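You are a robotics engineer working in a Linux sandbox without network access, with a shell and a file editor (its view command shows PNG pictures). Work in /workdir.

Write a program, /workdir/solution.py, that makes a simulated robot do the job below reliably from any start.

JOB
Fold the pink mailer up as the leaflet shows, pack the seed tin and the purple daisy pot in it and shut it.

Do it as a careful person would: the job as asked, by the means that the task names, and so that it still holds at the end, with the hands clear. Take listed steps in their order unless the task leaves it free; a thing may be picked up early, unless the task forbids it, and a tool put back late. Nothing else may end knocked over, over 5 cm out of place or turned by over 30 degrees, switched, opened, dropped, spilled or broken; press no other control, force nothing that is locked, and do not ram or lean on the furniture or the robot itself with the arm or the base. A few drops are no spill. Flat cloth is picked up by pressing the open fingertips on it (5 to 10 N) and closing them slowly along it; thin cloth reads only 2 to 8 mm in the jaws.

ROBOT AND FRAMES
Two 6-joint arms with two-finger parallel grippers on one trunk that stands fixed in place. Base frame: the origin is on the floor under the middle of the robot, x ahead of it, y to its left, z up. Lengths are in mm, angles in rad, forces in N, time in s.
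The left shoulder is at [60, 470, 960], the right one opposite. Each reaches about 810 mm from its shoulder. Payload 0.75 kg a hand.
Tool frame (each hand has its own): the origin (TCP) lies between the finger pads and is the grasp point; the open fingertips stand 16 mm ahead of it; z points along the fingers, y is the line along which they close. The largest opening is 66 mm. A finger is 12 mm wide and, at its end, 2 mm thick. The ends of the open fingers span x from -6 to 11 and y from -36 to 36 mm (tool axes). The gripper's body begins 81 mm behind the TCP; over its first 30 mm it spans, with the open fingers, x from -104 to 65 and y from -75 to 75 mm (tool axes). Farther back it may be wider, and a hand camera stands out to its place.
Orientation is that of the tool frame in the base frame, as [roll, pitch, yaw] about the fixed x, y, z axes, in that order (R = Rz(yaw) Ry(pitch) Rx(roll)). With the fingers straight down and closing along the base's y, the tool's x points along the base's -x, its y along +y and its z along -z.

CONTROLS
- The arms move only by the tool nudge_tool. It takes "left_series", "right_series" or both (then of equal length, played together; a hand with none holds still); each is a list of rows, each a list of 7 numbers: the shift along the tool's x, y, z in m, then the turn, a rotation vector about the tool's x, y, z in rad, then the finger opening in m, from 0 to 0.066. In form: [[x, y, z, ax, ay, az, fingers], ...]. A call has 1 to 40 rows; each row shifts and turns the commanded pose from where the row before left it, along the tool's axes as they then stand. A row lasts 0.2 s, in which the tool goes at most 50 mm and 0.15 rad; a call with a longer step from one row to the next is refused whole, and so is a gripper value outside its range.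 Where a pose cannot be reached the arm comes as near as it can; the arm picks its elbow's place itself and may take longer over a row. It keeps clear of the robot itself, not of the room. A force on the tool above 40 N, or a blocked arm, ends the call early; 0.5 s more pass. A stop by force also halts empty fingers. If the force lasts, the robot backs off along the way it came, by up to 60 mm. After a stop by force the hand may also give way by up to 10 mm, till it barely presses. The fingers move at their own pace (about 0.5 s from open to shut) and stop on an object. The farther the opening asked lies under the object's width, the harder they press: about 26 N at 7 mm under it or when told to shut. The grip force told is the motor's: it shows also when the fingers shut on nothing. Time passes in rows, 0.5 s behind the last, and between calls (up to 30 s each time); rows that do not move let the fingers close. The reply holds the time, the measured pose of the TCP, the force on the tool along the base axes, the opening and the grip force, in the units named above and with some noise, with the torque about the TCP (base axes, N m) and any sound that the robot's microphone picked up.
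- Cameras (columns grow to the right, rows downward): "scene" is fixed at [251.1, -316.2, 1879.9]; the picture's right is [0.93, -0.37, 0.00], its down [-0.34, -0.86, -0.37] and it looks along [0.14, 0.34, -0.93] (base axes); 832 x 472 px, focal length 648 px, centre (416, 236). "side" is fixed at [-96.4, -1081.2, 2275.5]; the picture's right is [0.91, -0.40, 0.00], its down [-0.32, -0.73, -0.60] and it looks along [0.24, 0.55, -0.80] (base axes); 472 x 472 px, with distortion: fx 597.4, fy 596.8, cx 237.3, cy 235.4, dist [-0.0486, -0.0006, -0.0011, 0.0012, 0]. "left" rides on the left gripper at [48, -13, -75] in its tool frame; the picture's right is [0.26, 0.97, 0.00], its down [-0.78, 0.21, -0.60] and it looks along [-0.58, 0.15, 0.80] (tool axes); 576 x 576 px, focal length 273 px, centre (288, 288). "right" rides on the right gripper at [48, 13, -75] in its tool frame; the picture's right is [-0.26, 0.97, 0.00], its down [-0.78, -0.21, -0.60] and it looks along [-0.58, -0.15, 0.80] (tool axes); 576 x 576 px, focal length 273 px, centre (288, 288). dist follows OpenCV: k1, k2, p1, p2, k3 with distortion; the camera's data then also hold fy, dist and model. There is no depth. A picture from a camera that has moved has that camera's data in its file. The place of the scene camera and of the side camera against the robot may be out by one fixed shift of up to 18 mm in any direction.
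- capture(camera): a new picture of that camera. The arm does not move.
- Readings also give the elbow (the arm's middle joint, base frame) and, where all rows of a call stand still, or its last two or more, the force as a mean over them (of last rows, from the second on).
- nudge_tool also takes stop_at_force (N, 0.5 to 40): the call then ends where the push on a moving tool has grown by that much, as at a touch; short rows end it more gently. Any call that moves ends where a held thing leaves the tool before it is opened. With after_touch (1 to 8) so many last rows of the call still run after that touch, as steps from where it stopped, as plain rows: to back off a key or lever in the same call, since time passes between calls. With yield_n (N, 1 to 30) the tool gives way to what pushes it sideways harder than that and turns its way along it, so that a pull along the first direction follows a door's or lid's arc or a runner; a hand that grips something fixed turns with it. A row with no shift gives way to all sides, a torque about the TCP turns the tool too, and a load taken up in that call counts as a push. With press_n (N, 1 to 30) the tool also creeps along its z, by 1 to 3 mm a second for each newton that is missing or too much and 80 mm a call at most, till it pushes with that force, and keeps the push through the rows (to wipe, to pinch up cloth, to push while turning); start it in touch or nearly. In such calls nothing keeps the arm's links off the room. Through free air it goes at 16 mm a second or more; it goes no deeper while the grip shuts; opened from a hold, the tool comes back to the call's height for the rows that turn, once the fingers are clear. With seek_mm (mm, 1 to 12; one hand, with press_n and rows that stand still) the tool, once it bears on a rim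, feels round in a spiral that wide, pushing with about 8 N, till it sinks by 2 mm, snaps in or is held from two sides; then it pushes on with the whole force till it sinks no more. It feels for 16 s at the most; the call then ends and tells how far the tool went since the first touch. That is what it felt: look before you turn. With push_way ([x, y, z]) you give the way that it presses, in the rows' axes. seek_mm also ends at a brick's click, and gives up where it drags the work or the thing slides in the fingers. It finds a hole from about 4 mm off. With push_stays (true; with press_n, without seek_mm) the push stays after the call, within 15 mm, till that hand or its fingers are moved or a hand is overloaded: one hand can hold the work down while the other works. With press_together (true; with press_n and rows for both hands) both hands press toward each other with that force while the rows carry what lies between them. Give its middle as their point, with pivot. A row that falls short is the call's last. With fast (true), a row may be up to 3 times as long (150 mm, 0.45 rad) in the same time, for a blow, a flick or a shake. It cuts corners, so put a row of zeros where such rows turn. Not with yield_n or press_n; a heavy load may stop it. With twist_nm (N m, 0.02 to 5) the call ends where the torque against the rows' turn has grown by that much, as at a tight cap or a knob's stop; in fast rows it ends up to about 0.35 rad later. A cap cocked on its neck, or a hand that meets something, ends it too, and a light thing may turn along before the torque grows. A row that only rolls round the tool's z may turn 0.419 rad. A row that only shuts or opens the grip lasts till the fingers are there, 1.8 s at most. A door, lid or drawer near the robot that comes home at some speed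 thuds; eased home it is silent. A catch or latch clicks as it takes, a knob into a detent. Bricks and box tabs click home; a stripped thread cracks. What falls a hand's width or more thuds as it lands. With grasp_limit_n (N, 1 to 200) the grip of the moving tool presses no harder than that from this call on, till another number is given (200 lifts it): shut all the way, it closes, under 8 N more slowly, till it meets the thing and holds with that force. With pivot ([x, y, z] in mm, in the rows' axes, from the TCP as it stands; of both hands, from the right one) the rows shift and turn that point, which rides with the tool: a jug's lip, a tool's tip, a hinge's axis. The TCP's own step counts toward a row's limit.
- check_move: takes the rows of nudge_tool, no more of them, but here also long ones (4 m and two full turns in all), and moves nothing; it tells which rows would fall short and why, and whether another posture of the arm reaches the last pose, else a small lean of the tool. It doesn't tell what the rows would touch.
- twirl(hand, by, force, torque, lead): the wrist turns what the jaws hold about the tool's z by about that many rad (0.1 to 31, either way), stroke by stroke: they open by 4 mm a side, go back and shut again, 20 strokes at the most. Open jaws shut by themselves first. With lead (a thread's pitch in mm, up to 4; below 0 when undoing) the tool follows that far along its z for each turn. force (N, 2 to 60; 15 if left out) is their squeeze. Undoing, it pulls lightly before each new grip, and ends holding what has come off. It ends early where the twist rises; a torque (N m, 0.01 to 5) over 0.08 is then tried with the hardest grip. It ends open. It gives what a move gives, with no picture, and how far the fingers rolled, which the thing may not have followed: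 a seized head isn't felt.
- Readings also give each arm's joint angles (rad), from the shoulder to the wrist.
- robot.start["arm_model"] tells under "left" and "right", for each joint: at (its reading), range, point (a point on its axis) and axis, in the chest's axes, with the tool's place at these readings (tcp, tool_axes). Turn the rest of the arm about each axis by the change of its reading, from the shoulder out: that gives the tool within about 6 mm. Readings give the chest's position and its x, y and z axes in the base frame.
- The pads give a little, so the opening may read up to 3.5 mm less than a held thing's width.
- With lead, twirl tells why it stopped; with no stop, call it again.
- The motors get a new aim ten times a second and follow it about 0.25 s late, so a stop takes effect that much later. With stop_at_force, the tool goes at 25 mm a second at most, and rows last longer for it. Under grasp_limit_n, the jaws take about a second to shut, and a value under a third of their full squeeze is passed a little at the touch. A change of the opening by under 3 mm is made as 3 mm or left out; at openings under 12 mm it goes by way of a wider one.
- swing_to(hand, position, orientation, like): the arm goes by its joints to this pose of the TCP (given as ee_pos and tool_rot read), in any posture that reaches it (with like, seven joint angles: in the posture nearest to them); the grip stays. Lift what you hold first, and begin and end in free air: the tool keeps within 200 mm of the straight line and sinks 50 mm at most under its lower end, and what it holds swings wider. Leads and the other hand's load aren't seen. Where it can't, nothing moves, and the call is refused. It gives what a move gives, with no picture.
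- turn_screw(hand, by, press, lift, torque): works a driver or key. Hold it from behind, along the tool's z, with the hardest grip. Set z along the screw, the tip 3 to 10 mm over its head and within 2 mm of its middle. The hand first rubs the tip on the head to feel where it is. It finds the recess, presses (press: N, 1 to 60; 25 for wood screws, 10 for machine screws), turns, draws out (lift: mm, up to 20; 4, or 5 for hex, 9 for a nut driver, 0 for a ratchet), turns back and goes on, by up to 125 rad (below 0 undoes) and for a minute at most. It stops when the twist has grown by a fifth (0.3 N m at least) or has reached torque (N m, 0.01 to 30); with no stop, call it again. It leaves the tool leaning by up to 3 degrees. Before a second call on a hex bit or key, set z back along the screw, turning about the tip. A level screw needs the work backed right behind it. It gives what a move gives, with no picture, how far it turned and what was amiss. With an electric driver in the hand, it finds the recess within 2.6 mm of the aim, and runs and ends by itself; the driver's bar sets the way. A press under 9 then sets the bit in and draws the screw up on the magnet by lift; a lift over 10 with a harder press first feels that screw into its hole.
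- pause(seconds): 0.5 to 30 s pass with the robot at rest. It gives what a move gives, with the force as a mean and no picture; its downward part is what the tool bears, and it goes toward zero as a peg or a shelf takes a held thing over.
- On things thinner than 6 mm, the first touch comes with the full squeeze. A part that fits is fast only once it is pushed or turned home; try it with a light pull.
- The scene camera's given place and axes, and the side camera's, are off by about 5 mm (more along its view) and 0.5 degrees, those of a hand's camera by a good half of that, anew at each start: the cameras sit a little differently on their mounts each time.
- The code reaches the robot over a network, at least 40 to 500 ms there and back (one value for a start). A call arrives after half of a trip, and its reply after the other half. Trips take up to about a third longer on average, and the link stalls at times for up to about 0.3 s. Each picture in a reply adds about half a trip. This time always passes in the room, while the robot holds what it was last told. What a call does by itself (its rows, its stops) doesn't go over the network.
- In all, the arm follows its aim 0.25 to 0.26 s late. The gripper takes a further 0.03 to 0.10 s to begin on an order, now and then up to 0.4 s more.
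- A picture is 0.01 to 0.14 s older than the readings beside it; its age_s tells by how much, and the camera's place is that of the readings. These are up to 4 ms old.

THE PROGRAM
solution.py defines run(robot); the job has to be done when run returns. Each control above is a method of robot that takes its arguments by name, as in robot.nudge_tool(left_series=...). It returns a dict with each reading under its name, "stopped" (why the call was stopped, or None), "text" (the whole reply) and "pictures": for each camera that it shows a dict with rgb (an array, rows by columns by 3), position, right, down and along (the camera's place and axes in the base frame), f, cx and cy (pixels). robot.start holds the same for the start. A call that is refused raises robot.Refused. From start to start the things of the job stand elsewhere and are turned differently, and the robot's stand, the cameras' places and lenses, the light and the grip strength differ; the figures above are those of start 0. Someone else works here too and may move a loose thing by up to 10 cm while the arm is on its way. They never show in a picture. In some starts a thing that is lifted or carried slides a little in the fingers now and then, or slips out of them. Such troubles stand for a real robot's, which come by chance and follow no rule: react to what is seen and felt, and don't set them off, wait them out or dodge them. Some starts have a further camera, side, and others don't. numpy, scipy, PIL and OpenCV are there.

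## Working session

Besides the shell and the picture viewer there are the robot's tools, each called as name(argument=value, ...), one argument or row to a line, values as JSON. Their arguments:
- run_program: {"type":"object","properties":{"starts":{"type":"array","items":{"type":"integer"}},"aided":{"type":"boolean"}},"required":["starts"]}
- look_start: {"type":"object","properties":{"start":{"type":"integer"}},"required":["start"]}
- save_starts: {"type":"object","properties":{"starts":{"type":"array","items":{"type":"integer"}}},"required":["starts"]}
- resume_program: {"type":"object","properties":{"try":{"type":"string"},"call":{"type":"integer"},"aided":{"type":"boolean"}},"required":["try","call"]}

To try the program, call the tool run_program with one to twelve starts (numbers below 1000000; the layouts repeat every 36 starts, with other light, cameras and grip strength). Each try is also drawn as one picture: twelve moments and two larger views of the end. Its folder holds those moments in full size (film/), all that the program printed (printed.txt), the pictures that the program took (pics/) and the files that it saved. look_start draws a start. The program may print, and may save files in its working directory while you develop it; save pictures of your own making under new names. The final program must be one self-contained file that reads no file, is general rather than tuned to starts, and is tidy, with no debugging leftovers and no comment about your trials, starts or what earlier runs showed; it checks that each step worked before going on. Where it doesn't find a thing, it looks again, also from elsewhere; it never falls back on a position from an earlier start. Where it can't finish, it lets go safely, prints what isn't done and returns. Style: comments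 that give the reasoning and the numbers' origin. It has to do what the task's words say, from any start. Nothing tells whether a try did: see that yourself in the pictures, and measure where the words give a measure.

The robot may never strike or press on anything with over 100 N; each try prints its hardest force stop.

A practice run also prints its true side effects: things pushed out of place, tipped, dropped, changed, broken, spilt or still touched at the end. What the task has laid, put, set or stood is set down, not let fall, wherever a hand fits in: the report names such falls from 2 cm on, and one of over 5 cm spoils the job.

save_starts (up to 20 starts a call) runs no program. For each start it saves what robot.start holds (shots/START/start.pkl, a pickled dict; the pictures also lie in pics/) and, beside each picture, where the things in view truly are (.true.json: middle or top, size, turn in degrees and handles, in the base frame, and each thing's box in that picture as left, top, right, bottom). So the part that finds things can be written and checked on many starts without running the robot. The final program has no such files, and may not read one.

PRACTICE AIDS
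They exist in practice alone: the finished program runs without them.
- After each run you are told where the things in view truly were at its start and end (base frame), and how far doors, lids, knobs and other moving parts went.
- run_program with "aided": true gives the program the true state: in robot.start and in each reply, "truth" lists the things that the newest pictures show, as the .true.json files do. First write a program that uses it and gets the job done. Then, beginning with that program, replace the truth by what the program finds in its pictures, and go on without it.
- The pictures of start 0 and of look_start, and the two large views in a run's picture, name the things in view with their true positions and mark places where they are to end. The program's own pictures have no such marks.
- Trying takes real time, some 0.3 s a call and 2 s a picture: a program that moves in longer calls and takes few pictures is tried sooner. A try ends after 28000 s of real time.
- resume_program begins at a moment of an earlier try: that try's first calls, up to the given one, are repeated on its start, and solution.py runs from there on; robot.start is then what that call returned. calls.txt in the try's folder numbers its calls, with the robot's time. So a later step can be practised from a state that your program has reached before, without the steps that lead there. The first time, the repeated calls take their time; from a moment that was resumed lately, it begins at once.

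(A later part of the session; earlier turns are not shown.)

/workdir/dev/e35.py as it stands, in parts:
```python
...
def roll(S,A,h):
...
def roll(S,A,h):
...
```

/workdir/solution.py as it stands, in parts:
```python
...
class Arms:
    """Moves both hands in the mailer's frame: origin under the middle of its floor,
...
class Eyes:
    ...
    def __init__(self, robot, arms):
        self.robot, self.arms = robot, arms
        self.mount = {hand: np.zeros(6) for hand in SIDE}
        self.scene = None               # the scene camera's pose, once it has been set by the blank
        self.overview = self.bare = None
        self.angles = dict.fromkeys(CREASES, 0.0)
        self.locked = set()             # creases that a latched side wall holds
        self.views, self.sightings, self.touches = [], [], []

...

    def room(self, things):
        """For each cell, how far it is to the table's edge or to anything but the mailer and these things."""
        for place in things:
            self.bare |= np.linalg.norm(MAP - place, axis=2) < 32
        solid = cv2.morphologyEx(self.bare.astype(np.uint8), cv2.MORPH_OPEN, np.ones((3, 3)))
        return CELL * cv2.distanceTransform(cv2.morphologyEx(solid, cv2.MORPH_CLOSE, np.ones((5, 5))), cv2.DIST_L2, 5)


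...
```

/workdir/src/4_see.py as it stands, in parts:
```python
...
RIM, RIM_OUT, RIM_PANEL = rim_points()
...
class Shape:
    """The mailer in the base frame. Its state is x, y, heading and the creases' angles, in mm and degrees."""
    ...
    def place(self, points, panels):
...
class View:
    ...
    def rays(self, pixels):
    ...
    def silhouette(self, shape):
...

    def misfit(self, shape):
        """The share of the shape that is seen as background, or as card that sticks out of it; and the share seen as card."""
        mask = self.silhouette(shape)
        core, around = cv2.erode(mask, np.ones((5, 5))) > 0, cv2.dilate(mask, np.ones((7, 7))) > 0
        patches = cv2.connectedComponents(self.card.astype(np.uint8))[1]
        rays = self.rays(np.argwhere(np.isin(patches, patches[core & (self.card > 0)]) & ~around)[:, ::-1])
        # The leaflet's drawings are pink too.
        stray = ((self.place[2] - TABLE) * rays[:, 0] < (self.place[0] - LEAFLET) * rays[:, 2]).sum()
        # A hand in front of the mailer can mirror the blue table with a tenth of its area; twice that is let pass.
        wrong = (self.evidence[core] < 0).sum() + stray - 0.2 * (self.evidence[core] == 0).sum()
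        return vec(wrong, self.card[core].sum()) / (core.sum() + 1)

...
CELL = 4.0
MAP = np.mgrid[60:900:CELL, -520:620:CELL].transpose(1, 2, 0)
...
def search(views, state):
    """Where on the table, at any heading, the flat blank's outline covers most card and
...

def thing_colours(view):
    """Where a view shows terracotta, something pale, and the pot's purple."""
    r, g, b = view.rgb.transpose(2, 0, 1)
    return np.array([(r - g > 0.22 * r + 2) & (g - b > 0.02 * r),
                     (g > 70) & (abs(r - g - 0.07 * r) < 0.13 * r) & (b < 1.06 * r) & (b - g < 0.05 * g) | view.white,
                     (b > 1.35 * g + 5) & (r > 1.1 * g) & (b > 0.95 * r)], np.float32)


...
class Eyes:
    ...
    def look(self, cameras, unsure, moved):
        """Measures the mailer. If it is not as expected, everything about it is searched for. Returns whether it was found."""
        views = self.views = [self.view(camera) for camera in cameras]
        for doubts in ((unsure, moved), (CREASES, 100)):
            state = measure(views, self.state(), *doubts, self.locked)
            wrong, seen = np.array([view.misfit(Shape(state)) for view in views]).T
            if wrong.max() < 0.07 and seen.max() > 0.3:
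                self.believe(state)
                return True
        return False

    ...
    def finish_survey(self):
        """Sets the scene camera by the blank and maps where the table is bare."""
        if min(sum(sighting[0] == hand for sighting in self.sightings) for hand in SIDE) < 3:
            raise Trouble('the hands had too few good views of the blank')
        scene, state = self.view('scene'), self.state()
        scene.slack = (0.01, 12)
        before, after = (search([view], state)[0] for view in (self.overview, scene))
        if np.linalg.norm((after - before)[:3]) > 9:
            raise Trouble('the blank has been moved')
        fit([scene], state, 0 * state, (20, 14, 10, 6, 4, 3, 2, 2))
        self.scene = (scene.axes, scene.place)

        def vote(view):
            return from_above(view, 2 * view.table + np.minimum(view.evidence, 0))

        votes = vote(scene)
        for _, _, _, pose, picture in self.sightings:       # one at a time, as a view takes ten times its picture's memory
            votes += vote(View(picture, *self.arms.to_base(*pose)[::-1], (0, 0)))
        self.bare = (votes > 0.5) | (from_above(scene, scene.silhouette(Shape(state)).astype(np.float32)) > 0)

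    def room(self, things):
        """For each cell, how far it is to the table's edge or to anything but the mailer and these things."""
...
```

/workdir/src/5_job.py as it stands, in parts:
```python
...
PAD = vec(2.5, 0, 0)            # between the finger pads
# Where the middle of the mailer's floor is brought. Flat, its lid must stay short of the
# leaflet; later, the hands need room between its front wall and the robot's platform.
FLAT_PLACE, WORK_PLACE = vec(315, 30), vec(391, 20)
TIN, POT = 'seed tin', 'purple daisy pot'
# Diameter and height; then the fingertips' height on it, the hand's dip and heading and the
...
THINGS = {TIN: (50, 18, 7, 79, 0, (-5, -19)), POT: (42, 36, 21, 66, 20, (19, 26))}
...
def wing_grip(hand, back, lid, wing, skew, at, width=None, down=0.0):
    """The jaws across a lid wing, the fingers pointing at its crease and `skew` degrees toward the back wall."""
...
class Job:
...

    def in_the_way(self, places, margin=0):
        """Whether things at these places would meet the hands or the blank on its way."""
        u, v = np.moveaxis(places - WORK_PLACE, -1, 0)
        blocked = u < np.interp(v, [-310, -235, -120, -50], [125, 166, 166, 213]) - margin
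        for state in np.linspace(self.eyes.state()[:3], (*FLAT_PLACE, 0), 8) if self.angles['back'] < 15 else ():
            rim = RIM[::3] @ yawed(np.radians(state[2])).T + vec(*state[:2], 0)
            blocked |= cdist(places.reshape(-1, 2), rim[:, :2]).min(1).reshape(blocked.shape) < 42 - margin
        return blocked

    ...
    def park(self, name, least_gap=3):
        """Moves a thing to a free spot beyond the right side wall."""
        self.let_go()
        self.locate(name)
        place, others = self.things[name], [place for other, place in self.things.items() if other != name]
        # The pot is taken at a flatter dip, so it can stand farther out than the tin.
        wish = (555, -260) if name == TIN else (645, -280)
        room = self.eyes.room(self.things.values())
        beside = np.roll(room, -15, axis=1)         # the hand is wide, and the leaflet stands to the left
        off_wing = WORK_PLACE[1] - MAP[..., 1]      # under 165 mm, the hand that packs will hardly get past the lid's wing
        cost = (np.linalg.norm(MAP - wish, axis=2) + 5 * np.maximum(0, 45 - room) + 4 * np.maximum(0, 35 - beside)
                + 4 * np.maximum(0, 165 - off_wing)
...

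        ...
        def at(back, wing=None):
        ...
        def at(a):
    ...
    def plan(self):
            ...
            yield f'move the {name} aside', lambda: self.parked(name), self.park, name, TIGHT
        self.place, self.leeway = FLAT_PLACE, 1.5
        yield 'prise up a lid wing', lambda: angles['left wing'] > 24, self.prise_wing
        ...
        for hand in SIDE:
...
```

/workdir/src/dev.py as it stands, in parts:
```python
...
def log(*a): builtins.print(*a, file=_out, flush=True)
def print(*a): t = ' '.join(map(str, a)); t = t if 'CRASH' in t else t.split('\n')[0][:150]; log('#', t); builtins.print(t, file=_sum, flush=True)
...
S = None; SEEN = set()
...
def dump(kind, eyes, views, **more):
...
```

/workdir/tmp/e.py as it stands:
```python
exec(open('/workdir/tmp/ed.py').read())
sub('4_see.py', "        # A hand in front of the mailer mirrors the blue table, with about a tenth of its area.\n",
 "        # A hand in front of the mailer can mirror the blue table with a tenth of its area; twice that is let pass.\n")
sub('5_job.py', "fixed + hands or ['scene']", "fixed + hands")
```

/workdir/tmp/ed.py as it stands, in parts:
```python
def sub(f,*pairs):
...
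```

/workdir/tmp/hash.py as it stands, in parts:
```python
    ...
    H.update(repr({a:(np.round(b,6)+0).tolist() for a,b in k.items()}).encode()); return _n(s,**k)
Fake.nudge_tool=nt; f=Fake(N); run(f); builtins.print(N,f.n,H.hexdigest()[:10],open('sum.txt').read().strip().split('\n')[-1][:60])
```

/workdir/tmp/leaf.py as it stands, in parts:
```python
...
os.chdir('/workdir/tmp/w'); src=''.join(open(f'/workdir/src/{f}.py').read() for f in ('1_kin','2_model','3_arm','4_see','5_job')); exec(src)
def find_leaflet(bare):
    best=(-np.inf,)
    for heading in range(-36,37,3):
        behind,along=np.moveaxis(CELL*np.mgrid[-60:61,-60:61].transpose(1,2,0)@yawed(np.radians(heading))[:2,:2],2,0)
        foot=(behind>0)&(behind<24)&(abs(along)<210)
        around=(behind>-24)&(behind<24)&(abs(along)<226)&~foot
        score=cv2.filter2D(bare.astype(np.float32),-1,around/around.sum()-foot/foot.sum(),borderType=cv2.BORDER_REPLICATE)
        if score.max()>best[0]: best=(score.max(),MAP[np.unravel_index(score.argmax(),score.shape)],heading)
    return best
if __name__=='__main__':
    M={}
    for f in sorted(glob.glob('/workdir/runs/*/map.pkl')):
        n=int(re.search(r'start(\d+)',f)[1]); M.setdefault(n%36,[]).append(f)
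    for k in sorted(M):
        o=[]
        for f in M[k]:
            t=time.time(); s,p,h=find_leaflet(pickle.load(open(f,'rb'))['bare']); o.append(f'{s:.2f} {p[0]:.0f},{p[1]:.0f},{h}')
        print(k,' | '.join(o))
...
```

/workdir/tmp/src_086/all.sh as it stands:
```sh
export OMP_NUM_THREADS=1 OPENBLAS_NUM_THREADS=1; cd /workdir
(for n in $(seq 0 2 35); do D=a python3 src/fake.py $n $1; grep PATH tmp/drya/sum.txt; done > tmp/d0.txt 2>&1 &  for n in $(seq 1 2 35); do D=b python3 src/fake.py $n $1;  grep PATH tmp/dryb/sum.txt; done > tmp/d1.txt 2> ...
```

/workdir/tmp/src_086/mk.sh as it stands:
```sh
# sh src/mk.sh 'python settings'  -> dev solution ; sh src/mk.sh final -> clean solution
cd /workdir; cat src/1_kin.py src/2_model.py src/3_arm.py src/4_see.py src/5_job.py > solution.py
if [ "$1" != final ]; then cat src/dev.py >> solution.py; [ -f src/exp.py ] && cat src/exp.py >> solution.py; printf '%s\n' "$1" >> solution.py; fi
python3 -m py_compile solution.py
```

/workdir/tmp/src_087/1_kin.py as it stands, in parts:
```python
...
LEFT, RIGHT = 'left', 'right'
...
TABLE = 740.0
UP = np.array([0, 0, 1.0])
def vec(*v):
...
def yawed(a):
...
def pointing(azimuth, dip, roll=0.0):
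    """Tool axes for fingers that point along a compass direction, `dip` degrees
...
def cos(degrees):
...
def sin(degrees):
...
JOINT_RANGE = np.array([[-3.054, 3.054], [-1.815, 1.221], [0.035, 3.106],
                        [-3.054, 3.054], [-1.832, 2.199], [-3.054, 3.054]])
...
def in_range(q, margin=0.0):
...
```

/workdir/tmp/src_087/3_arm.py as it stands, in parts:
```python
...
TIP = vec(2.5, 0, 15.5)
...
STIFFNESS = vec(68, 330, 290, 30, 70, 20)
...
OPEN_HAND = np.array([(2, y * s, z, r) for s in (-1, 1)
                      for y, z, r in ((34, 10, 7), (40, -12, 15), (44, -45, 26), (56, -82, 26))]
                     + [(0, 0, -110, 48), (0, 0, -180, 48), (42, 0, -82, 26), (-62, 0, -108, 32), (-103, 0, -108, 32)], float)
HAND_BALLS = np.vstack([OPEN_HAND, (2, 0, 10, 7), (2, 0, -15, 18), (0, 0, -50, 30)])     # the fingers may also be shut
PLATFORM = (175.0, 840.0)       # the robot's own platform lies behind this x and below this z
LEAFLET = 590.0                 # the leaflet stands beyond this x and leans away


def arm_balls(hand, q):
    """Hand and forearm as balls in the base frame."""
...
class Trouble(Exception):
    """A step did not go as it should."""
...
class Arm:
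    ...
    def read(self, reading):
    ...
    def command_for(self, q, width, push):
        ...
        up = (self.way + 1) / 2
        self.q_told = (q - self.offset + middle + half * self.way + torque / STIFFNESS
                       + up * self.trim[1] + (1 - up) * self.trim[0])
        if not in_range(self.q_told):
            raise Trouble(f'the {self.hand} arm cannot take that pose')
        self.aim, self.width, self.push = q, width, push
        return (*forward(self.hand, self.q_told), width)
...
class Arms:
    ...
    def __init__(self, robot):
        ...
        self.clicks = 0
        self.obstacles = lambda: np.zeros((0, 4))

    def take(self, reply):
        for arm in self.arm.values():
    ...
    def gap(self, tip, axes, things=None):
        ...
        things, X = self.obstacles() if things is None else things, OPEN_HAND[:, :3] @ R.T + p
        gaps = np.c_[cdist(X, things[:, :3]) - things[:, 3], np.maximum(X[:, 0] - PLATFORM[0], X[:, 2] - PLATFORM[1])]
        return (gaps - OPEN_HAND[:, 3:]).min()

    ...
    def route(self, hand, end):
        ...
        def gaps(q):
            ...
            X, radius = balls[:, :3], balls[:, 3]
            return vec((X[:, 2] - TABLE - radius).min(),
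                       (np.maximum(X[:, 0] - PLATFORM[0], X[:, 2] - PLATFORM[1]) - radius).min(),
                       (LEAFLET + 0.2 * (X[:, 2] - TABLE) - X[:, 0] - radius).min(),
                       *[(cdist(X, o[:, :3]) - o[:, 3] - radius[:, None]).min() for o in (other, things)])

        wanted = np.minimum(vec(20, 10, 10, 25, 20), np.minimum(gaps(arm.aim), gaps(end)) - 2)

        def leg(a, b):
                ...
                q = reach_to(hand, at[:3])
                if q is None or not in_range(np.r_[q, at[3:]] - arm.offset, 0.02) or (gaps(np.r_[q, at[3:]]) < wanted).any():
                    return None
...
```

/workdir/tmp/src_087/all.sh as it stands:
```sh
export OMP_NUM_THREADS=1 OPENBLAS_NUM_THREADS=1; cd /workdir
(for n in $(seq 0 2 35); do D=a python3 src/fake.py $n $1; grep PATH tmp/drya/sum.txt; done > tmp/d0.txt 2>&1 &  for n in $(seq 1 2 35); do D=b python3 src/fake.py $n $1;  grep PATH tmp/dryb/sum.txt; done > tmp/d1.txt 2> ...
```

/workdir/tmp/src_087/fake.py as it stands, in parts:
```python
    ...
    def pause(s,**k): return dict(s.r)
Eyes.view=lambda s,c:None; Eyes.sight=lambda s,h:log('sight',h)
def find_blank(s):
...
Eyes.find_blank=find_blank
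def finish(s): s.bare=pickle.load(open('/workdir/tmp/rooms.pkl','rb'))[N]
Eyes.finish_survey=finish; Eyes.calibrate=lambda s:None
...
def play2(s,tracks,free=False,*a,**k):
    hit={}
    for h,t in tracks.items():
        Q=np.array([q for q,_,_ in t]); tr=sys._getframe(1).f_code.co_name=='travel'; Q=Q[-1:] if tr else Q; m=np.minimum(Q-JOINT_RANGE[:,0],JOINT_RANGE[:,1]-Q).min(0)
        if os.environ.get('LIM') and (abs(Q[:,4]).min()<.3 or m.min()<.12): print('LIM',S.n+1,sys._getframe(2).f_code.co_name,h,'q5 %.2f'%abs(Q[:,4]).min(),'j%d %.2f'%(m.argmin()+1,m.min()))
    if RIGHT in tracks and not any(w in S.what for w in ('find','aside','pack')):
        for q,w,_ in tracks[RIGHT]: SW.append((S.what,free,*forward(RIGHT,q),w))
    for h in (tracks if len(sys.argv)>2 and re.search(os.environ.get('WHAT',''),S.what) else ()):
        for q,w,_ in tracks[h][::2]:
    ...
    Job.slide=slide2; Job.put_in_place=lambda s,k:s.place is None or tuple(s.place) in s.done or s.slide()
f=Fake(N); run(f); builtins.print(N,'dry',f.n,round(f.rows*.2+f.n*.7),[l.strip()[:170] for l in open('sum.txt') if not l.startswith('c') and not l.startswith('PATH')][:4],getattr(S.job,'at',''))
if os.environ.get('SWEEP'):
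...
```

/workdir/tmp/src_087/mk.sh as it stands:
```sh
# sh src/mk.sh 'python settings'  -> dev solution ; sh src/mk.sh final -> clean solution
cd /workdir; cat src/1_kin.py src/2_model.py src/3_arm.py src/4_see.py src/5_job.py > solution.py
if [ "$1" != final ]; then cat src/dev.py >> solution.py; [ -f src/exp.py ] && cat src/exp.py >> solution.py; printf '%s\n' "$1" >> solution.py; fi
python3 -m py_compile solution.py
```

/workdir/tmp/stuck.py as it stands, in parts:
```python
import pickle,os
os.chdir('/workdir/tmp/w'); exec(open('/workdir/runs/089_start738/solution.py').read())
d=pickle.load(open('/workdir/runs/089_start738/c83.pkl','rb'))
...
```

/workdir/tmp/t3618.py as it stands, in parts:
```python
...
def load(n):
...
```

View /workdir/tmp/a1.png

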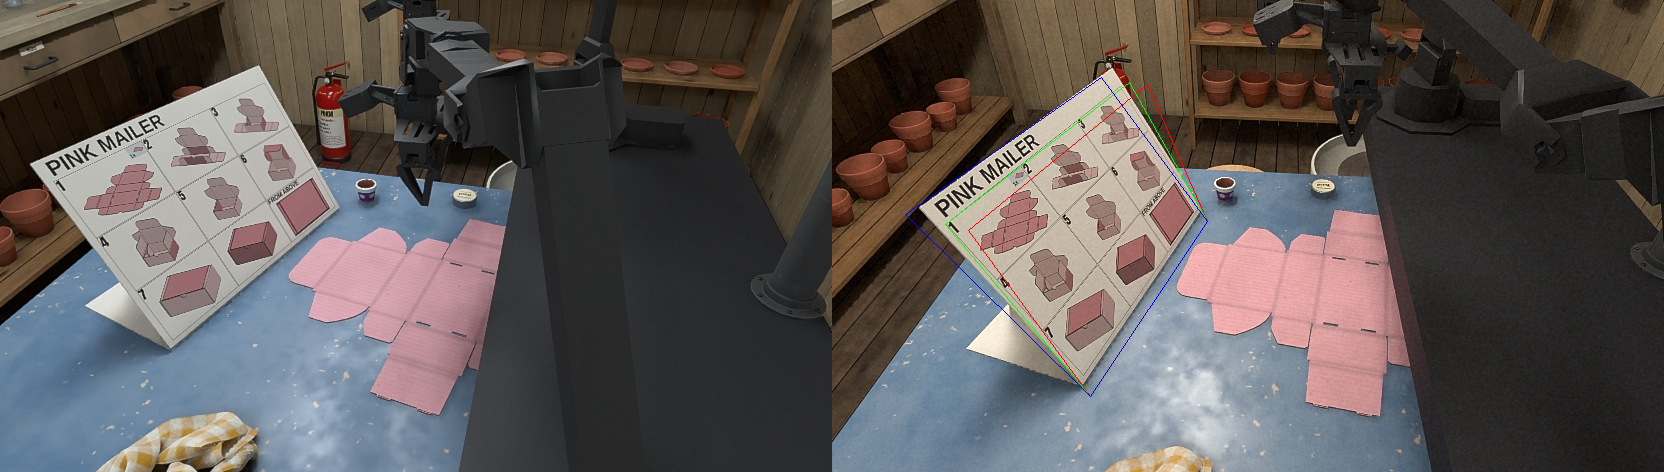

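```bash
cd /workdir; cp -r src tmp/src_089; python3 - <<'E'
exec(open('/workdir/tmp/ed.py').read())
sub('3_arm.py', """LEAFLET = 590.0                 # the leaflet stands beyond this x and leans away

""", """

class Leaflet:
    \"\"\"The leaflet on its stand: 420 mm wide and 290 mm high, leaning back from its foot by 30 degrees.\"\"\"

    def __init__(self, foot, heading, half_width=210):
        self.foot, self.axes, self.half_width = vec(*foot, TABLE), yawed(np.radians(heading)), half_width

    def gap(self, points):
        behind, along, height = np.moveaxis((points - self.foot) @ self.axes, -1, 0)
        return np.max([height * sin(30) - behind * cos(30), abs(along) - self.half_width, height - 290], 0)

""",
"""        self.obstacles = lambda: np.zeros((0, 4))
""", """        self.obstacles = lambda: np.zeros((0, 4))
        self.leaflet = Leaflet((540, 0), 0, np.inf)     # till it is found, the hands keep off all the table's far side
""",
"""        gaps = np.c_[cdist(X, things[:, :3]) - things[:, 3], np.maximum(X[:, 0] - PLATFORM[0], X[:, 2] - PLATFORM[1])]
""", """        gaps = np.c_[cdist(X, things[:, :3]) - things[:, 3], platform_gap(X), self.leaflet.gap(X)]
""",
"""            return vec((X[:, 2] - TABLE - radius).min(),
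                       (np.maximum(X[:, 0] - PLATFORM[0], X[:, 2] - PLATFORM[1]) - radius).min(),
                       (LEAFLET + 0.2 * (X[:, 2] - TABLE) - X[:, 0] - radius).min(),
                       *[(cdist(X, o[:, :3]) - o[:, 3] - radius[:, None]).min() for o in (other, things)])

        wanted = np.minimum(vec(20, 10, 10, 25, 20), np.minimum(gaps(arm.aim), gaps(end)) - 2)
""", """            to_balls = [(cdist(X, o[:, :3]) - o[:, 3]).min(1) for o in (other, things)]
            return (np.array([X[:, 2] - TABLE, platform_gap(X), self.leaflet.gap(X), *to_balls]) - radius).min(1)

        wanted = np.minimum(vec(20, 10, 20, 25, 20), np.minimum(gaps(arm.aim), gaps(end)) - 2)
""",
"""not in_range(np.r_[q, at[3:]] - arm.offset, 0.02) or""", """not in_range(np.r_[q, 0, 0, 0] - arm.offset, 0.01) or""",
"""def arm_balls(hand, q):""", """def platform_gap(points):
    \"\"\"The robot's own platform lies behind x = 175 and below z = 840.\"\"\"
    return np.maximum(points[:, 0] - 175, points[:, 2] - 840)


def arm_balls(hand, q):""",
"""PLATFORM = (175.0, 840.0)       # the robot's own platform lies behind this x and below this z
""", "",
"""        self.q_told = (q - self.offset + middle + half * self.way + torque / STIFFNESS
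                       + up * self.trim[1] + (1 - up) * self.trim[0])
        if not in_range(self.q_told):
            raise Trouble(f'the {self.hand} arm cannot take that pose')
""", """        lead = middle + half * self.way + torque / STIFFNESS + up * self.trim[1] + (1 - up) * self.trim[0]
        self.q_told = np.clip(q - self.offset + lead, *(JOINT_RANGE + (0.003, -0.003)).T)
""")
sub('4_see.py', """    def misfit(self, shape):""", """    def misfit(self, shape, leaflet):""",
"""        # The leaflet's drawings are pink too.
        stray = ((self.place[2] - TABLE) * rays[:, 0] < (self.place[0] - LEAFLET) * rays[:, 2]).sum()
""", """        # The leaflet's drawings are pink too, so only what is seen in front of its foot counts.
        stray = (np.cross(self.place - leaflet.foot, rays) @ leaflet.axes[:, 1] < 0).sum()
""",
"view.misfit(Shape(state)) for", "view.misfit(Shape(state), self.arms.leaflet) for",
"""def thing_colours(view):""", """def find_leaflet(bare):
    \"\"\"The leaflet's foot shows on the map as a straight edge of its width, with bare table before and beside it.\"\"\"
    best = (0.5, None)
    for heading in range(-45, 46, 3):
        behind, along = np.moveaxis(CELL * np.mgrid[-60:61, -60:61].transpose(1, 2, 0) @ yawed(np.radians(heading))[:2, :2], 2, 0)
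        foot = (abs(behind - 12) < 12) & (abs(along) < 210)
        around = (abs(behind) < 24) & (abs(along) < 226) & ~foot
        score = cv2.filter2D(bare - 0.5, -1, around / around.sum() - foot / foot.sum(), borderType=cv2.BORDER_CONSTANT)
        score[(abs(MAP[..., 1]) > 380) | (MAP[..., 0] > 860)] = 0      # there the table's own edges look alike
        if score.max() > best[0]:
            best = (score.max(), Leaflet(MAP[np.unravel_index(score.argmax(), score.shape)], heading))
    if best[1] is None:
        raise Trouble('the leaflet is not in sight')
    return best[1]


def thing_colours(view):""",
"""scene.silhouette(Shape(state)).astype(np.float32)) > 0)
""", """scene.silhouette(Shape(state)).astype(np.float32)) > 0)
        self.arms.leaflet = find_leaflet(self.bare)
""",
'''"""Sets the scene camera by the blank and maps where the table is bare."""''', '''"""Sets the scene camera by the blank, maps where the table is bare and finds the leaflet."""''')
sub('5_job.py', """# Where the middle of the mailer's floor is brought. Flat, its lid must stay short of the
# leaflet; later, the hands need room between its front wall and the robot's platform.
FLAT_PLACE, WORK_PLACE = vec(315, 30), vec(391, 20)
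""", """# Where the middle of the mailer's floor is brought once the lid is off the table.
# The hands need that much room between its front wall and the robot's platform.
WORK_PLACE = vec(391, 20)
""",
"""    def in_the_way(self, places, margin=0):""", """    def flat_place(self):
        \"\"\"Where the blank lies for its first folds: with its lid's end short of the leaflet, and the
        hand on its floor 40 mm off the platform if there is room.\"\"\"
        gap = self.arms.leaflet.gap(RIM + (315, 30, TABLE)).min()
        return vec(315 - np.clip(10 - gap / cos(30), 0, 40), 30)

    def in_the_way(self, places, margin=0):""",
"(*FLAT_PLACE, 0), 8)", "(*self.flat_place(), 0), 8)",
"self.place, self.leeway = FLAT_PLACE, 1.5", "self.place, self.leeway = self.flat_place(), 1.5",
"""        beside = np.roll(room, -15, axis=1)         # the hand is wide, and the leaflet stands to the left
""", """        hand = (OPEN_HAND[:, :3] - TIP) @ pointing(10, THINGS[name][3], 180).T + (TABLE + THINGS[name][2]) * UP
        off_leaflet = (self.arms.leaflet.gap(np.dstack([MAP, 0 * room])[:, :, None] + hand) - OPEN_HAND[:, 3]).min(2)
""",
"4 * np.maximum(0, 35 - beside)", "8 * np.maximum(0, 25 - off_leaflet)")
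E
grep -n "LEAFLET\|PLATFORM\|FLAT_PLACE" src/*.py dev/*.py | head
python3 - <<'E'
import pickle,glob,re,os,numpy as np
src=''.join(open(f'/workdir/src/{f}.py').read() for f in ('1_kin','2_model','3_arm','4_see','5_job')); exec(src)
M={}
for f in sorted(glob.glob('/workdir/runs/*/map.pkl')):
    n=int(re.search(r'start(\d+)',f)[1]); M.setdefault(n%36,[]).append(f)
for k in sorted(M):
    o=[]
    for f in M[k][-3:] if k!=18 else M[k]:
        try: L=find_leaflet(pickle.load(open(f,'rb'))['bare']); o.append(f'{L.foot[0]:.0f},{L.foot[1]:.0f},{np.degrees(np.arctan2(L.axes[1,0],L.axes[0,0])):.0f}')
        except Trouble: o.append('none '+f[14:17])
    print(k,' | '.join(o))
pickle.dump({k:pickle.load(open(M[k][-1],'rb'))['bare'] for k in M},open('/workdir/tmp/rooms_new.pkl','wb'))
# the stray test against the old formula
rng=np.random.default_rng(0); r=rng.normal(size=(1000,3)); p=vec(300,100,1100); L=Leaflet((590,0),0)
print((((p[2]-TABLE)*r[:,0]<(p[0]-590)*r[:,2])==(np.cross(p-L.foot,r)@L.axes[:,1]<0)).mean())
E
```

```text
dev/b_arm.py:15:PLATFORM = (175.0, 840.0)       # the robot's own platform lies behind this x and below this z
dev/b_arm.py:227:                       (np.maximum(X[:, 0] - PLATFORM[0], X[:, 2] - PLATFORM[1]) - radius).min(),
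0 724,64,9 | 724,64,9 | 724,64,9
1 704,124,-6
2 656,0,0
3 708,128,-9 | 708,124,-9
4 628,0,6
5 656,-4,3 | 656,-4,3
6 676,52,-15 | 680,56,-15
7 680,80,6 | 680,76,6 | 684,76,6
8 760,76,12
9 668,168,-18
10 732,68,-3 | 736,68,-3 | 736,68,-3
11 764,228,-18
12 724,88,3 | 724,92,3 | 724,92,3
13 716,200,-12 | 716,200,-9
14 616,200,-3 | 616,200,-3 | 616,200,-3
15 624,-28,-6 | 624,-28,-6
16 608,16,9 | 608,12,9 | 612,12,9
17 724,92,9 | 724,92,9
18 812,172,-42 | 808,164,-42 | 728,-36,45 | 564,0,-15 | 564,0,-15 | 564,-4,-15 | 564,4,-15 | 568,12,-15 | 564,4,-15 | 564,4,-15 | 564,4,-15
19 692,40,6
20 640,-28,3
21 704,-4,-3 | 708,-4,-3 | 708,-4,0
22 680,60,-18
23 624,140,9
24 676,88,12
25 732,112,3 | 732,108,3 | 732,108,3
26 744,100,-6 | 740,100,-6
27 692,-36,0
28 668,100,9
29 708,-28,6 | 708,-32,6
30 672,140,18
31 644,104,3 | 644,104,3
32 752,52,0 | 748,48,0
33 740,148,9 | 740,148,9 | 740,152,9
34 624,92,9
35 704,24,-3
1.0
```

```bash
cd /workdir; python3 - <<'E'
import pickle, numpy as np, cv2, glob, re, os
from PIL import Image
M=[f for f in sorted(glob.glob('runs/*/map.pkl')) if int(re.search(r'start(\d+)',f)[1])%36==18]
W=Image.new('RGB',(285*6,210*2))
for k,f in enumerate(M):
    b=pickle.load(open(f,'rb'))['bare']
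    im=cv2.cvtColor(np.ascontiguousarray((b[::-1,::-1]*255).astype(np.uint8)),cv2.COLOR_GRAY2RGB)
    cv2.putText(im,f[5:-8],(3,200),0,.5,(255,120,0),2); cv2.rectangle(im,(0,0),(284,209),(0,0,255))
    W.paste(Image.fromarray(im),(285*(k%6),210*(k//6)))
W.save('tmp/a1.png')
for f in M[:5]:
    s=open(f.replace('map.pkl','solution.py')).read(); i=s.find('self.bare = '); i=s.rfind('self.bare = ',0,s.find('def room')); print(f, s[i-250:i+200].replace('\n',' ')[-330:]); print()
E
```

```text
runs/068_start18/map.pkl view in self.sightings:             view.place, view.axes = self.arms.to_base(place, axes)             views.append(view)         self.bare = np.max([from_above(view, np.maximum(view.table, view.card)) for view in views], 0) > 0.5         self.views = views      def room(self, things):         """For each cell, how far it is to 

runs/070_start18/map.pkl view in self.sightings:             view.place, view.axes = self.arms.to_base(place, axes)             views.append(view)         self.bare = np.max([from_above(view, np.maximum(view.table, view.card)) for view in views], 0) > 0.5         self.views = views      def room(self, things):         """For each cell, how far it is to 

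runs/071_start54/map.pkl view in self.sightings:             view.place, view.axes = self.arms.to_base(place, axes)             views.append(view)         self.bare = np.max([from_above(view, np.maximum(view.table, view.card)) for view in views], 0) > 0.5         self.views = views      def room(self, things):         """For each cell, how far it is to 

runs/080_start126/map.pkl views.append(view)         votes = sum(from_above(view, 2 * view.table + np.minimum(view.evidence, 0)) for view in views)         self.bare = (votes > 0.5) | (from_above(scene, scene.silhouette(Shape(state)).astype(np.float32)) > 0)      def room(self, things):         """For each cell, how far it is to the table's edge or to an

runs/089_start234/map.pkl ew takes ten times its picture's memory             votes += vote(View(picture, *self.arms.to_base(*pose)[::-1], (0, 0)))         self.bare = (votes > 0.5) | (from_above(scene, scene.silhouette(Shape(state)).astype(np.float32)) > 0)      def room(self, things):         """For each cell, how far it is to the table's edge or to an
```

View /workdir/tmp/a1.png

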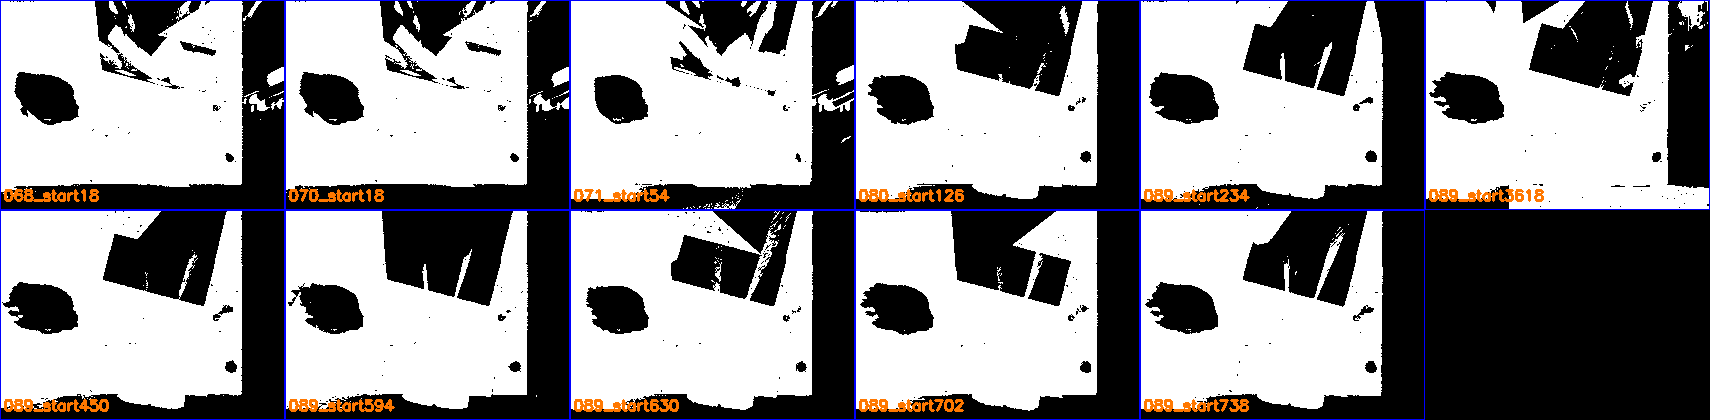

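```bash
cd /workdir; python3 - <<'E'
s=open('src/fake.py').read()
s=s.replace("def finish(s): s.bare=pickle.load(open('/workdir/tmp/rooms.pkl','rb'))[N]","BARE=pickle.load(open('/workdir/tmp/rooms_new.pkl','rb'))[N]; LEAF=find_leaflet(BARE); LG=[99,'']; NS=[0]\ndef finish(s): s.bare=BARE.copy(); s.arms.leaflet=LEAF")
s=s.replace("Eyes.sight=lambda s,h:log('sight',h)","Eyes.sight=lambda s,h:NS.append(h)")
s=s.replace("    hit={}\n","    hit={}\n    for h,t in tracks.items():\n        for q,_,_ in t:\n            b=arm_balls(h,q); g=(LEAF.gap(b[:,:3])-b[:,3]).min()\n            if g<LG[0]: LG[:]=round(g),f'{h[0]} {S.what} {sys._getframe(2).f_code.co_name}'\n")
s=s.replace("getattr(S.job,'at',''))","getattr(S.job,'at',''),'S',len(NS)-1,'LEAF',*LG,S.job.flat_place()[0].round())")
s=s.replace("builtins.print(N,'dry',f.n,round(f.rows*.2+f.n*.7),","builtins.print(N,f.n,")
open('src/fake.py','w').write(s)
E
grep -n "PLATFORM" dev/viz.py; sh src/mk.sh 'FORCE=lambda n:0'; time sh src/all.sh > tmp/all.txt; grep -c 'ALL DONE' tmp/all.txt; sed "s/\['ALL DONE[^']*'\]/ok/" tmp/all.txt | sort -n
```

```text
35
0 412 ok [ 560. -152.] [ 636. -152.] 76 S 12 LEAF 72 l raise the back wall grip 315.0
1 402 ok [ 590. -151.] [ 660. -208.] 90 S 12 LEAF 63 r move the purple daisy pot aside set_down 315.0
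2 412 ok [ 552. -248.] [ 640. -248.] 88 S 12 LEAF 25 r move the purple daisy pot aside set_down 315.0
3 412 [, 'ALL DONE [317] MB'] [ 560. -152.] [ 636. -152.] 76 S 12 LEAF 40 r move the purple daisy pot aside set_down 315.0
4 412 ok [ 560. -144.] [ 612. -212.] 86 S 12 LEAF -9 l raise the back wall grip 315.0
5 402 ok [ 561. -218.] [ 644. -280.] 104 S 12 LEAF 24 l raise the back wall pinch 315.0
6 409 ok [ 556. -260.] [ 644. -260.] 88 S 10 LEAF 37 r move the purple daisy pot aside carry 315.0
7 402 ok [ 556. -252.] [ 637. -179.] 109 S 12 LEAF 46 l raise the back wall grip 315.0
8 412 ok [ 560. -204.] [ 644. -204.] 84 S 12 LEAF 96 l raise the back wall grip 315.0
9 412 ok [ 560. -200.] [ 644. -200.] 84 S 12 LEAF 40 r move the purple daisy pot aside carry 314.0
10 411 ok [ 560. -152.] [ 640. -156.] 80 S 12 LEAF 72 r move the purple daisy pot aside set_down 315.0
11 412 ok [ 560. -196.] [ 644. -200.] 84 S 12 LEAF 78 r move the purple daisy pot aside grasp 315.0
12 411 ok [ 556. -248.] [ 648. -248.] 92 S 12 LEAF 87 l raise the back wall grip 315.0
13 412 ok [ 560. -164.] [ 644. -164.] 84 S 12 LEAF 83 l raise the back wall pinch 315.0
14 411 ok [ 560. -196.] [ 644. -196.] 84 S 12 LEAF 1 l raise the back wall pinch 312.0
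15 409 ok [ 556. -252.] [ 568. -164.] 89 S 10 LEAF 25 l raise the back wall grip 315.0
16 409 ok [ 556. -260.] [ 644. -280.] 90 S 10 LEAF -25 l raise the back wall grip 309.0
17 411 ok [ 552. -248.] [ 644. -248.] 92 S 12 LEAF 75 l raise the back wall grip 315.0
18 371 [, 'NOT DONE pack the seed tin'] [ 540. -248.] [ 588. -308.] 77 S 10 LEAF -13 r fold the right back ear fold_ear 275.0
19 412 ok [ 560. -196.] [ 644. -196.] 84 S 12 LEAF 50 l raise the back wall pinch 315.0
20 409 ok [ 536. -256.] [ 616. -252.] 80 S 10 LEAF 9 l raise the back wall pinch 315.0
21 402 ok [ 560. -208.] [ 611. -109.] 111 S 12 LEAF 78 l raise the back wall pinch 315.0
22 411 ok [ 556. -260.] [ 644. -280.] 90 S 12 LEAF 47 r prise up a lid wing bear_down 315.0
23 409 ok [ 560. -212.] [ 644. -212.] 84 S 10 LEAF -4 l raise the back wall grip 315.0
24 401 ok [ 602. -224.] [ 684. -256.] 88 S 12 LEAF 27 l raise the back wall grip 315.0
25 412 [, 'ALL DONE [317] MB'] [ 576. -160.] [ 648. -172.] 73 S 12 LEAF 91 r move the purple daisy pot aside set_down 315.0
26 412 ok [ 560. -148.] [ 640. -156.] 80 S 12 LEAF 69 r move the purple daisy pot aside set_down 315.0
27 402 [, 'ALL DONE [317] MB'] [ 552. -256.] [ 583. -173.] 89 S 12 LEAF 64 l raise the back wall pinch 315.0
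28 401 ok [ 624. -228.] [ 577. -155.] 87 S 12 LEAF 29 l raise the back wall grip 315.0
29 412 ok [ 556. -260.] [ 644. -260.] 88 S 12 LEAF 57 l raise the back wall grip 315.0
30 412 ok [ 560. -200.] [ 644. -200.] 84 S 12 LEAF 24 l raise the back wall grip 315.0
31 412 ok [ 556. -260.] [ 644. -264.] 88 S 12 LEAF 18 l raise the back wall grip 315.0
32 412 [, 'ALL DONE [317] MB'] [ 560. -156.] [ 644. -164.] 84 S 12 LEAF 91 r move the purple daisy pot aside set_down 315.0
33 413 ok [ 560. -156.] [ 644. -164.] 84 S 12 LEAF 97 l raise the back wall grip 315.0
34 399 ok [ 556. -256.] [ 553. -164.] 92 S 10 LEAF -10 l raise the back wall grip 315.0
35 412 ok [ 556. -244.] [ 648. -244.] 92 S 12 LEAF 49 r move the purple daisy pot aside set_down 315.0
real	2m34.253s
user	4m46.552s
sys	0m13.252s
```

```bash
cd /workdir; for n in 6 15 16 18 20 23 34 22 4; do for f in runs/08[0-9]_start*/sum.txt; do s=${f#*start}; s=${s%/*}; [ $((s%36)) = $n ] && echo -n "$n: $(grep ' cal ' $f | sed 's/.*\] \([0-9]*\) err.*/\1/') "; done; done; echo; export OMP_NUM_THREADS=1; python3 src/fake.py 18; grep -v '^c' tmp/dry/sum.txt; grep -n -A40 'pack the seed' tmp/dry/out.txt | head -70 | cut -c1-140
python3 - <<'E'
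src=''.join(open(f'/workdir/src/{f}.py').read() for f in ('1_kin','2_model','3_arm','4_see','5_job')); exec(src)
np.set_printoptions(precision=0,suppress=True)
for back,wing in ((0,38),(0,34),(10,35),(20,32),(42,25)):
    g=wing_grip(LEFT,back,0,wing,15,(178,110))
    for off in (0,55):
        X=(OPEN_HAND[:,:3]-PAD)@g.axes.T+g.point-off*g.axes[:,2]
        k=X[:,0]+(OPEN_HAND[:,3]-X[:,2]*.5)/cos(30); i=np.argsort(-k)[:2]; print(back,wing,off,[(OPEN_HAND[j],X[j],round(k[j])) for j in i])
E
```

```text
6: 10 15: 10 18: 10 18: 10 18: 10 18: 10 18: 10 18: 10 18: 10 18: 10 20: 10 23: 10 22: 12 
18 371 ['JUMP left 0 [ 1.   0.9  0.3 -0.   2.   1. ] [1.  0.7 0.6 0.  1.9 0.9]', 'NOT DONE pack the seed tin'] [ 540. -248.] [ 588. -308.] 77 S 10 LEAF -13 r fold the right back ear fold_ear 275.0
JUMP left 0 [ 1.   0.9  0.3 -0.   2.   1. ] [1.  0.7 0.6 0.  1.9 0.9]
NOT DONE pack the seed tin
380:-- pack the seed tin
381-303 release.play2 |l [-59 58 84] e[0 0 0] F[-1 0 0] w36.0
382-305 travel.play2 |l [13 206 188] e[0 0 0] F[-1 0 0]
383-305 LOOK [391.  20.   0.]  
384-305 THING seed tin [ 540. -248.] err [266.  32.]
385-305 THING seed tin [ 540. -248.] err [266.  32.]
386-306 travel.play2 |r [149 -268 60] e[0 0 0] F[0 -1 0]
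387-306 THING seed tin [ 540. -248.] err [266.  32.]
388-307 pick.play2 |r [149 -268 26] e[0 0 0] F[0 -1 0]
389-308 grasp.play2 |r [149 -268 7] e[0 0 0] F[0 -1 0]
390-309 grasp.play2 |r [149 -268 7] e[0 0 0] F[0 -1 0] w49.0
391-310 carry.play2 |r [149 -268 25] e[0 0 0] F[0 -1 0] w49.0
392-311 carry.play2 |r [149 -268 25] e[0 0 0] F[0 -1 0] w49.0
393-312 set_down.play2 |r [149 -268 14] e[0 0 0] F[0 -1 0] w49.0
394-313 set_down.play2 |r [149 -268 3] e[0 0 0] F[0 -1 0] w49.0
395-314 set_down.play2 |r [149 -268 3] e[0 0 0] F[0 -1 0] w57.0
396-315 set_down.play2 |r [149 -268 72] e[0 0 0] F[0 -1 0] w57.0
397-315 THING seed tin [ 540. -248.] err [266.  32.]
398-316 travel.play2 |r [-58 -58 84] e[0 0 0] F[0 -1 0] w30.0
399-317 hold_front.play2 |r [-54 -40 46] e[0 0 0] F[0 -1 0] w30.0
400-318 hold_front.play2 |r [-55 -40 46] e[0 0 0] F[0 -1 0] w8.0
401-319 pinch.play2 |r [-55 -40 46] e[0 0 0] F[0 -1 0] w2.0
402-320 hold_front.play2 |r [-55 -40 46] e[0 0 0] F[0 -1 0]
403-321 hold_front.play2 |r [-55 -40 46] e[0 0 0] F[0 -1 0]
404-321 LOOK [391.  40.   0.] front=90 
405-322 release.play2 |r [-59 -58 84] e[0 0 0] F[0 -1 0] w36.0
406-323 travel.play2 |r [13 -206 188] e[0 0 0] F[0 -1 0]
407-323 LOOK [391.  40.   0.]  
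408-323 THING seed tin [ 540. -248.] err [266.  32.]
409-323 THING seed tin [ 540. -248.] err [266.  32.]
410-324 travel.play2 |r [149 -288 60] e[0 0 0] F[0 -1 0]
411-324 THING seed tin [ 540. -248.] err [266.  32.]
412-325 pick.play2 |r [149 -288 26] e[0 0 0] F[0 -1 0]
413-326 grasp.play2 |r [149 -288 7] e[0 0 0] F[0 -1 0]
414-327 grasp.play2 |r [149 -288 7] e[0 0 0] F[0 -1 0] w49.0
415-328 carry.play2 |r [149 -288 25] e[0 0 0] F[0 -1 0] w49.0
416-329 carry.play2 |r [149 -288 25] e[0 0 0] F[0 -1 0] w49.0
417-330 set_down.play2 |r [149 -288 14] e[0 0 0] F[0 -1 0] w49.0
418-331 set_down.play2 |r [149 -288 3] e[0 0 0] F[0 -1 0] w49.0
419-332 set_down.play2 |r [149 -288 3] e[0 0 0] F[0 -1 0] w57.0
420-333 set_down.play2 |r [149 -288 72] e[0 0 0] F[0 -1 0] w57.0
--
478:# NOT DONE pack the seed tin
0 38 0 [(array([-103.,    0., -108.,   32.]), array([308., 163.,  72.]), 303), (array([ -62.,    0., -108.,   32.]), array([268., 171.,  79.]), 260)]
0 38 55 [(array([-103.,    0., -108.,   32.]), array([322., 204., 105.]), 298), (array([ -62.,    0., -108.,   32.]), array([282., 213., 111.]), 255)]
0 34 0 [(array([-103.,    0., -108.,   32.]), array([308., 167.,  66.]), 307), (array([ -62.,    0., -108.,   32.]), array([268., 176.,  72.]), 264)]
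0 34 55 [(array([-103.,    0., -108.,   32.]), array([322., 211.,  95.]), 304), (array([ -62.,    0., -108.,   32.]), array([282., 220., 101.]), 261)]
10 35 0 [(array([-103.,    0., -108.,   32.]), array([293., 166., 110.]), 266), (array([ -62.,    0., -108.,   32.]), array([252., 175., 110.]), 226)]
10 35 55 [(array([-103.,    0., -108.,   32.]), array([301., 210., 143.]), 256), (array([ -62.,    0., -108.,   32.]), array([261., 218., 142.]), 216)]
20 32 0 [(array([-103.,    0., -108.,   32.]), array([272., 170., 145.]), 225), (array([ -62.,    0., -108.,   32.]), array([233., 179., 137.]), 190)]
20 32 55 [(array([-103.,    0., -108.,   32.]), array([275., 215., 177.]), 210), (array([ -62.,    0., -108.,   32.]), array([236., 224., 169.]), 176)]
42 25 0 [(array([  2.,  44., -45.,  26.]), array([159., 164.,  88.]), 138), (array([  2.,  56., -82.,  26.]), array([163., 202.,  98.]), 137)]
42 25 55 [(array([  2.,  44., -45.,  26.]), array([154., 212., 115.]), 118), (array([  2.,  56., -82.,  26.]), array([159., 250., 124.]), 117)]
```

```bash
cd /workdir; python3 - <<'E'
exec(open('/workdir/tmp/ed.py').read())
sub('5_job.py', """        \"\"\"Where the blank lies for its first folds: with its lid's end short of the leaflet, and the
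        hand on its floor 40 mm off the platform if there is room.\"\"\"
        gap = self.arms.leaflet.gap(RIM + (315, 30, TABLE)).min()
        return vec(315 - np.clip(10 - gap / cos(30), 0, 40), 30)
""", """        \"\"\"Where the blank lies for its first folds. It gives up 40 mm of room at the platform
        if the lid's end, or the camera housing of the hand at its wing, would meet the leaflet.\"\"\"
        gap = self.arms.leaflet.gap(vec(315, 30, TABLE) + [(283, -49, 0), (283, 49, 0), (350, 210, 80)]).min()
        return vec(315 - np.clip(8 - gap / cos(30), 0, 40), 30)
""")
E
cat > src/exp2.py <<'E'
_ga=Arms.gap_along
def ga(s,goals,things):
    g=_ga(s,goals,things)
    if 'pack' in S.what: log('   GAP',round(g),goals[0].axes[:,2], round(s.gap(goals[1].point,goals[1].axes,things[-1:]*0)))
    return g
Arms.gap_along=ga
_tr=Arms.travel
def tr(s,*a):
    try: return _tr(s,*a)
    except Trouble as t: log('   TRAVEL',t); raise
Arms.travel=tr
E
sh src/mk.sh "FORCE=lambda n:0
$(cat src/exp2.py)"; export OMP_NUM_THREADS=1; python3 src/fake.py 18; grep -n -A30 'pack the seed' tmp/dry/out.txt | head -40 | cut -c1-140; cp solution.py tmp/dbg.py; cp tmp/src_089/5_job.py tmp/old_job.py; grep -h "THING seed tin" runs/089_start{234,3618,594,630,702}/out.txt | awk '$5>500 || $6>500' | cut -c1-60 | head -30
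```

```text
18 371 ['JUMP left 0 [ 1.   0.9  0.3 -0.   2.   1. ] [1.  0.7 0.6 0.  1.9 0.9]', 'NOT DONE pack the seed tin'] [ 540. -248.] [ 588. -308.] 77 S 10 LEAF -13 r fold the right back ear fold_ear 275.0
380:-- pack the seed tin
381-303 release.play2 |l [-59 58 84] e[0 0 0] F[-1 0 0] w36.0
382-305 travel.play2 |l [13 206 188] e[0 0 0] F[-1 0 0]
383-305 LOOK [391.  20.   0.]  
384-305 THING seed tin [ 540. -248.] err [266.  32.]
385-   GAP -29 [ 0.1 -0.1 -1. ] -29
386-   GAP -31 [ 0.1 -0.1 -1. ] -31
387-   GAP -29 [ 0.2 -0.1 -1. ] -29
388-   GAP -22 [ 0.2 -0.1 -1. ] -22
389-   GAP -16 [ 0.2 -0.  -1. ] -16
390-   GAP -13 [ 0.2  0.  -1. ] -13
391-   GAP -9 [ 0.2  0.  -1. ] -9
392-   GAP -5 [ 0.2  0.1 -1. ] -5
393-   GAP -1 [ 0.2  0.1 -1. ] -1
394-   GAP -3 [ 0.1  0.1 -1. ] -3
395-   GAP -5 [ 0.1  0.1 -1. ] -5
396-   GAP -6 [ 0.1  0.2 -1. ] -6
397-   GAP -6 [ 0.1  0.2 -1. ] -6
398-   GAP -6 [ 0.   0.2 -1. ] -6
399-   GAP -3 [ 0.   0.2 -1. ] -3
400-   GAP 0 [-0.   0.2 -1. ] 0
401-   GAP -3 [-0.1  0.2 -1. ] -3
402-   GAP -12 [-0.1  0.2 -1. ] -12
403-   GAP -21 [-0.1  0.1 -1. ] -21
404-   GAP -29 [-0.1  0.1 -1. ] -29
405-305 THING seed tin [ 540. -248.] err [266.  32.]
406-   GAP -29 [ 0.1 -0.1 -1. ] -29
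407-   GAP -31 [ 0.1 -0.1 -1. ] -31
408-   GAP -29 [ 0.2 -0.1 -1. ] -29
409-   GAP -22 [ 0.2 -0.1 -1. ] -22
410-   GAP -16 [ 0.2 -0.  -1. ] -16
--
882:# NOT DONE pack the seed tin
51 THING seed tin None
54 THING seed tin None
57 THING seed tin None
59 THING seed tin [ 271.1 -279.4] err [0.  0.9]
82 THING seed tin None
84 THING seed tin [ 270.1 -280.6] err [-1.  -0.2]
89 THING seed tin [ 270.5 -280.5] err [-0.6 -0.1]
105 THING seed tin [ 539.6 -250.4] err [0.5 1. ]
445 THING seed tin None
447 THING seed tin [ 539.5 -250.5] err [0.3 0.9]
449 THING seed tin [ 539.  -250.5] err [-0.2  0.9]
53 THING seed tin None
56 THING seed tin None
59 THING seed tin None
61 THING seed tin [ 269.6 -279.8] err [-0.7  1.4]
83 THING seed tin None
85 THING seed tin [ 269.2 -280.7] err [-1.1  0.5]
90 THING seed tin [ 269.2 -280.8] err [-1.1  0.5]
104 THING seed tin None
106 THING seed tin [ 210.2 -259.1] err [-0.1  1. ]
111 THING seed tin [ 212.5 -259.8] err [2.1 0.3]
126 THING seed tin [ 657.  -322.7] err [-0.2  1.5]
465 THING seed tin None
467 THING seed tin [ 657.4 -321.7] err [0.2 2.5]
471 THING seed tin [ 657.5 -323.2] err [0.3 1. ]
55 THING seed tin [ 272.4 -280.1] err [-0.   0.1]
78 THING seed tin [ 272.5 -280.2] err [ 0.1 -0.1]
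83 THING seed tin [ 270.5 -280.6] err [-1.9 -0.4]
99 THING seed tin [ 521.  -294.8] err [-1.3 -0.6]
453 THING seed tin [ 522. -295.] err [-0.4 -0.8]
```

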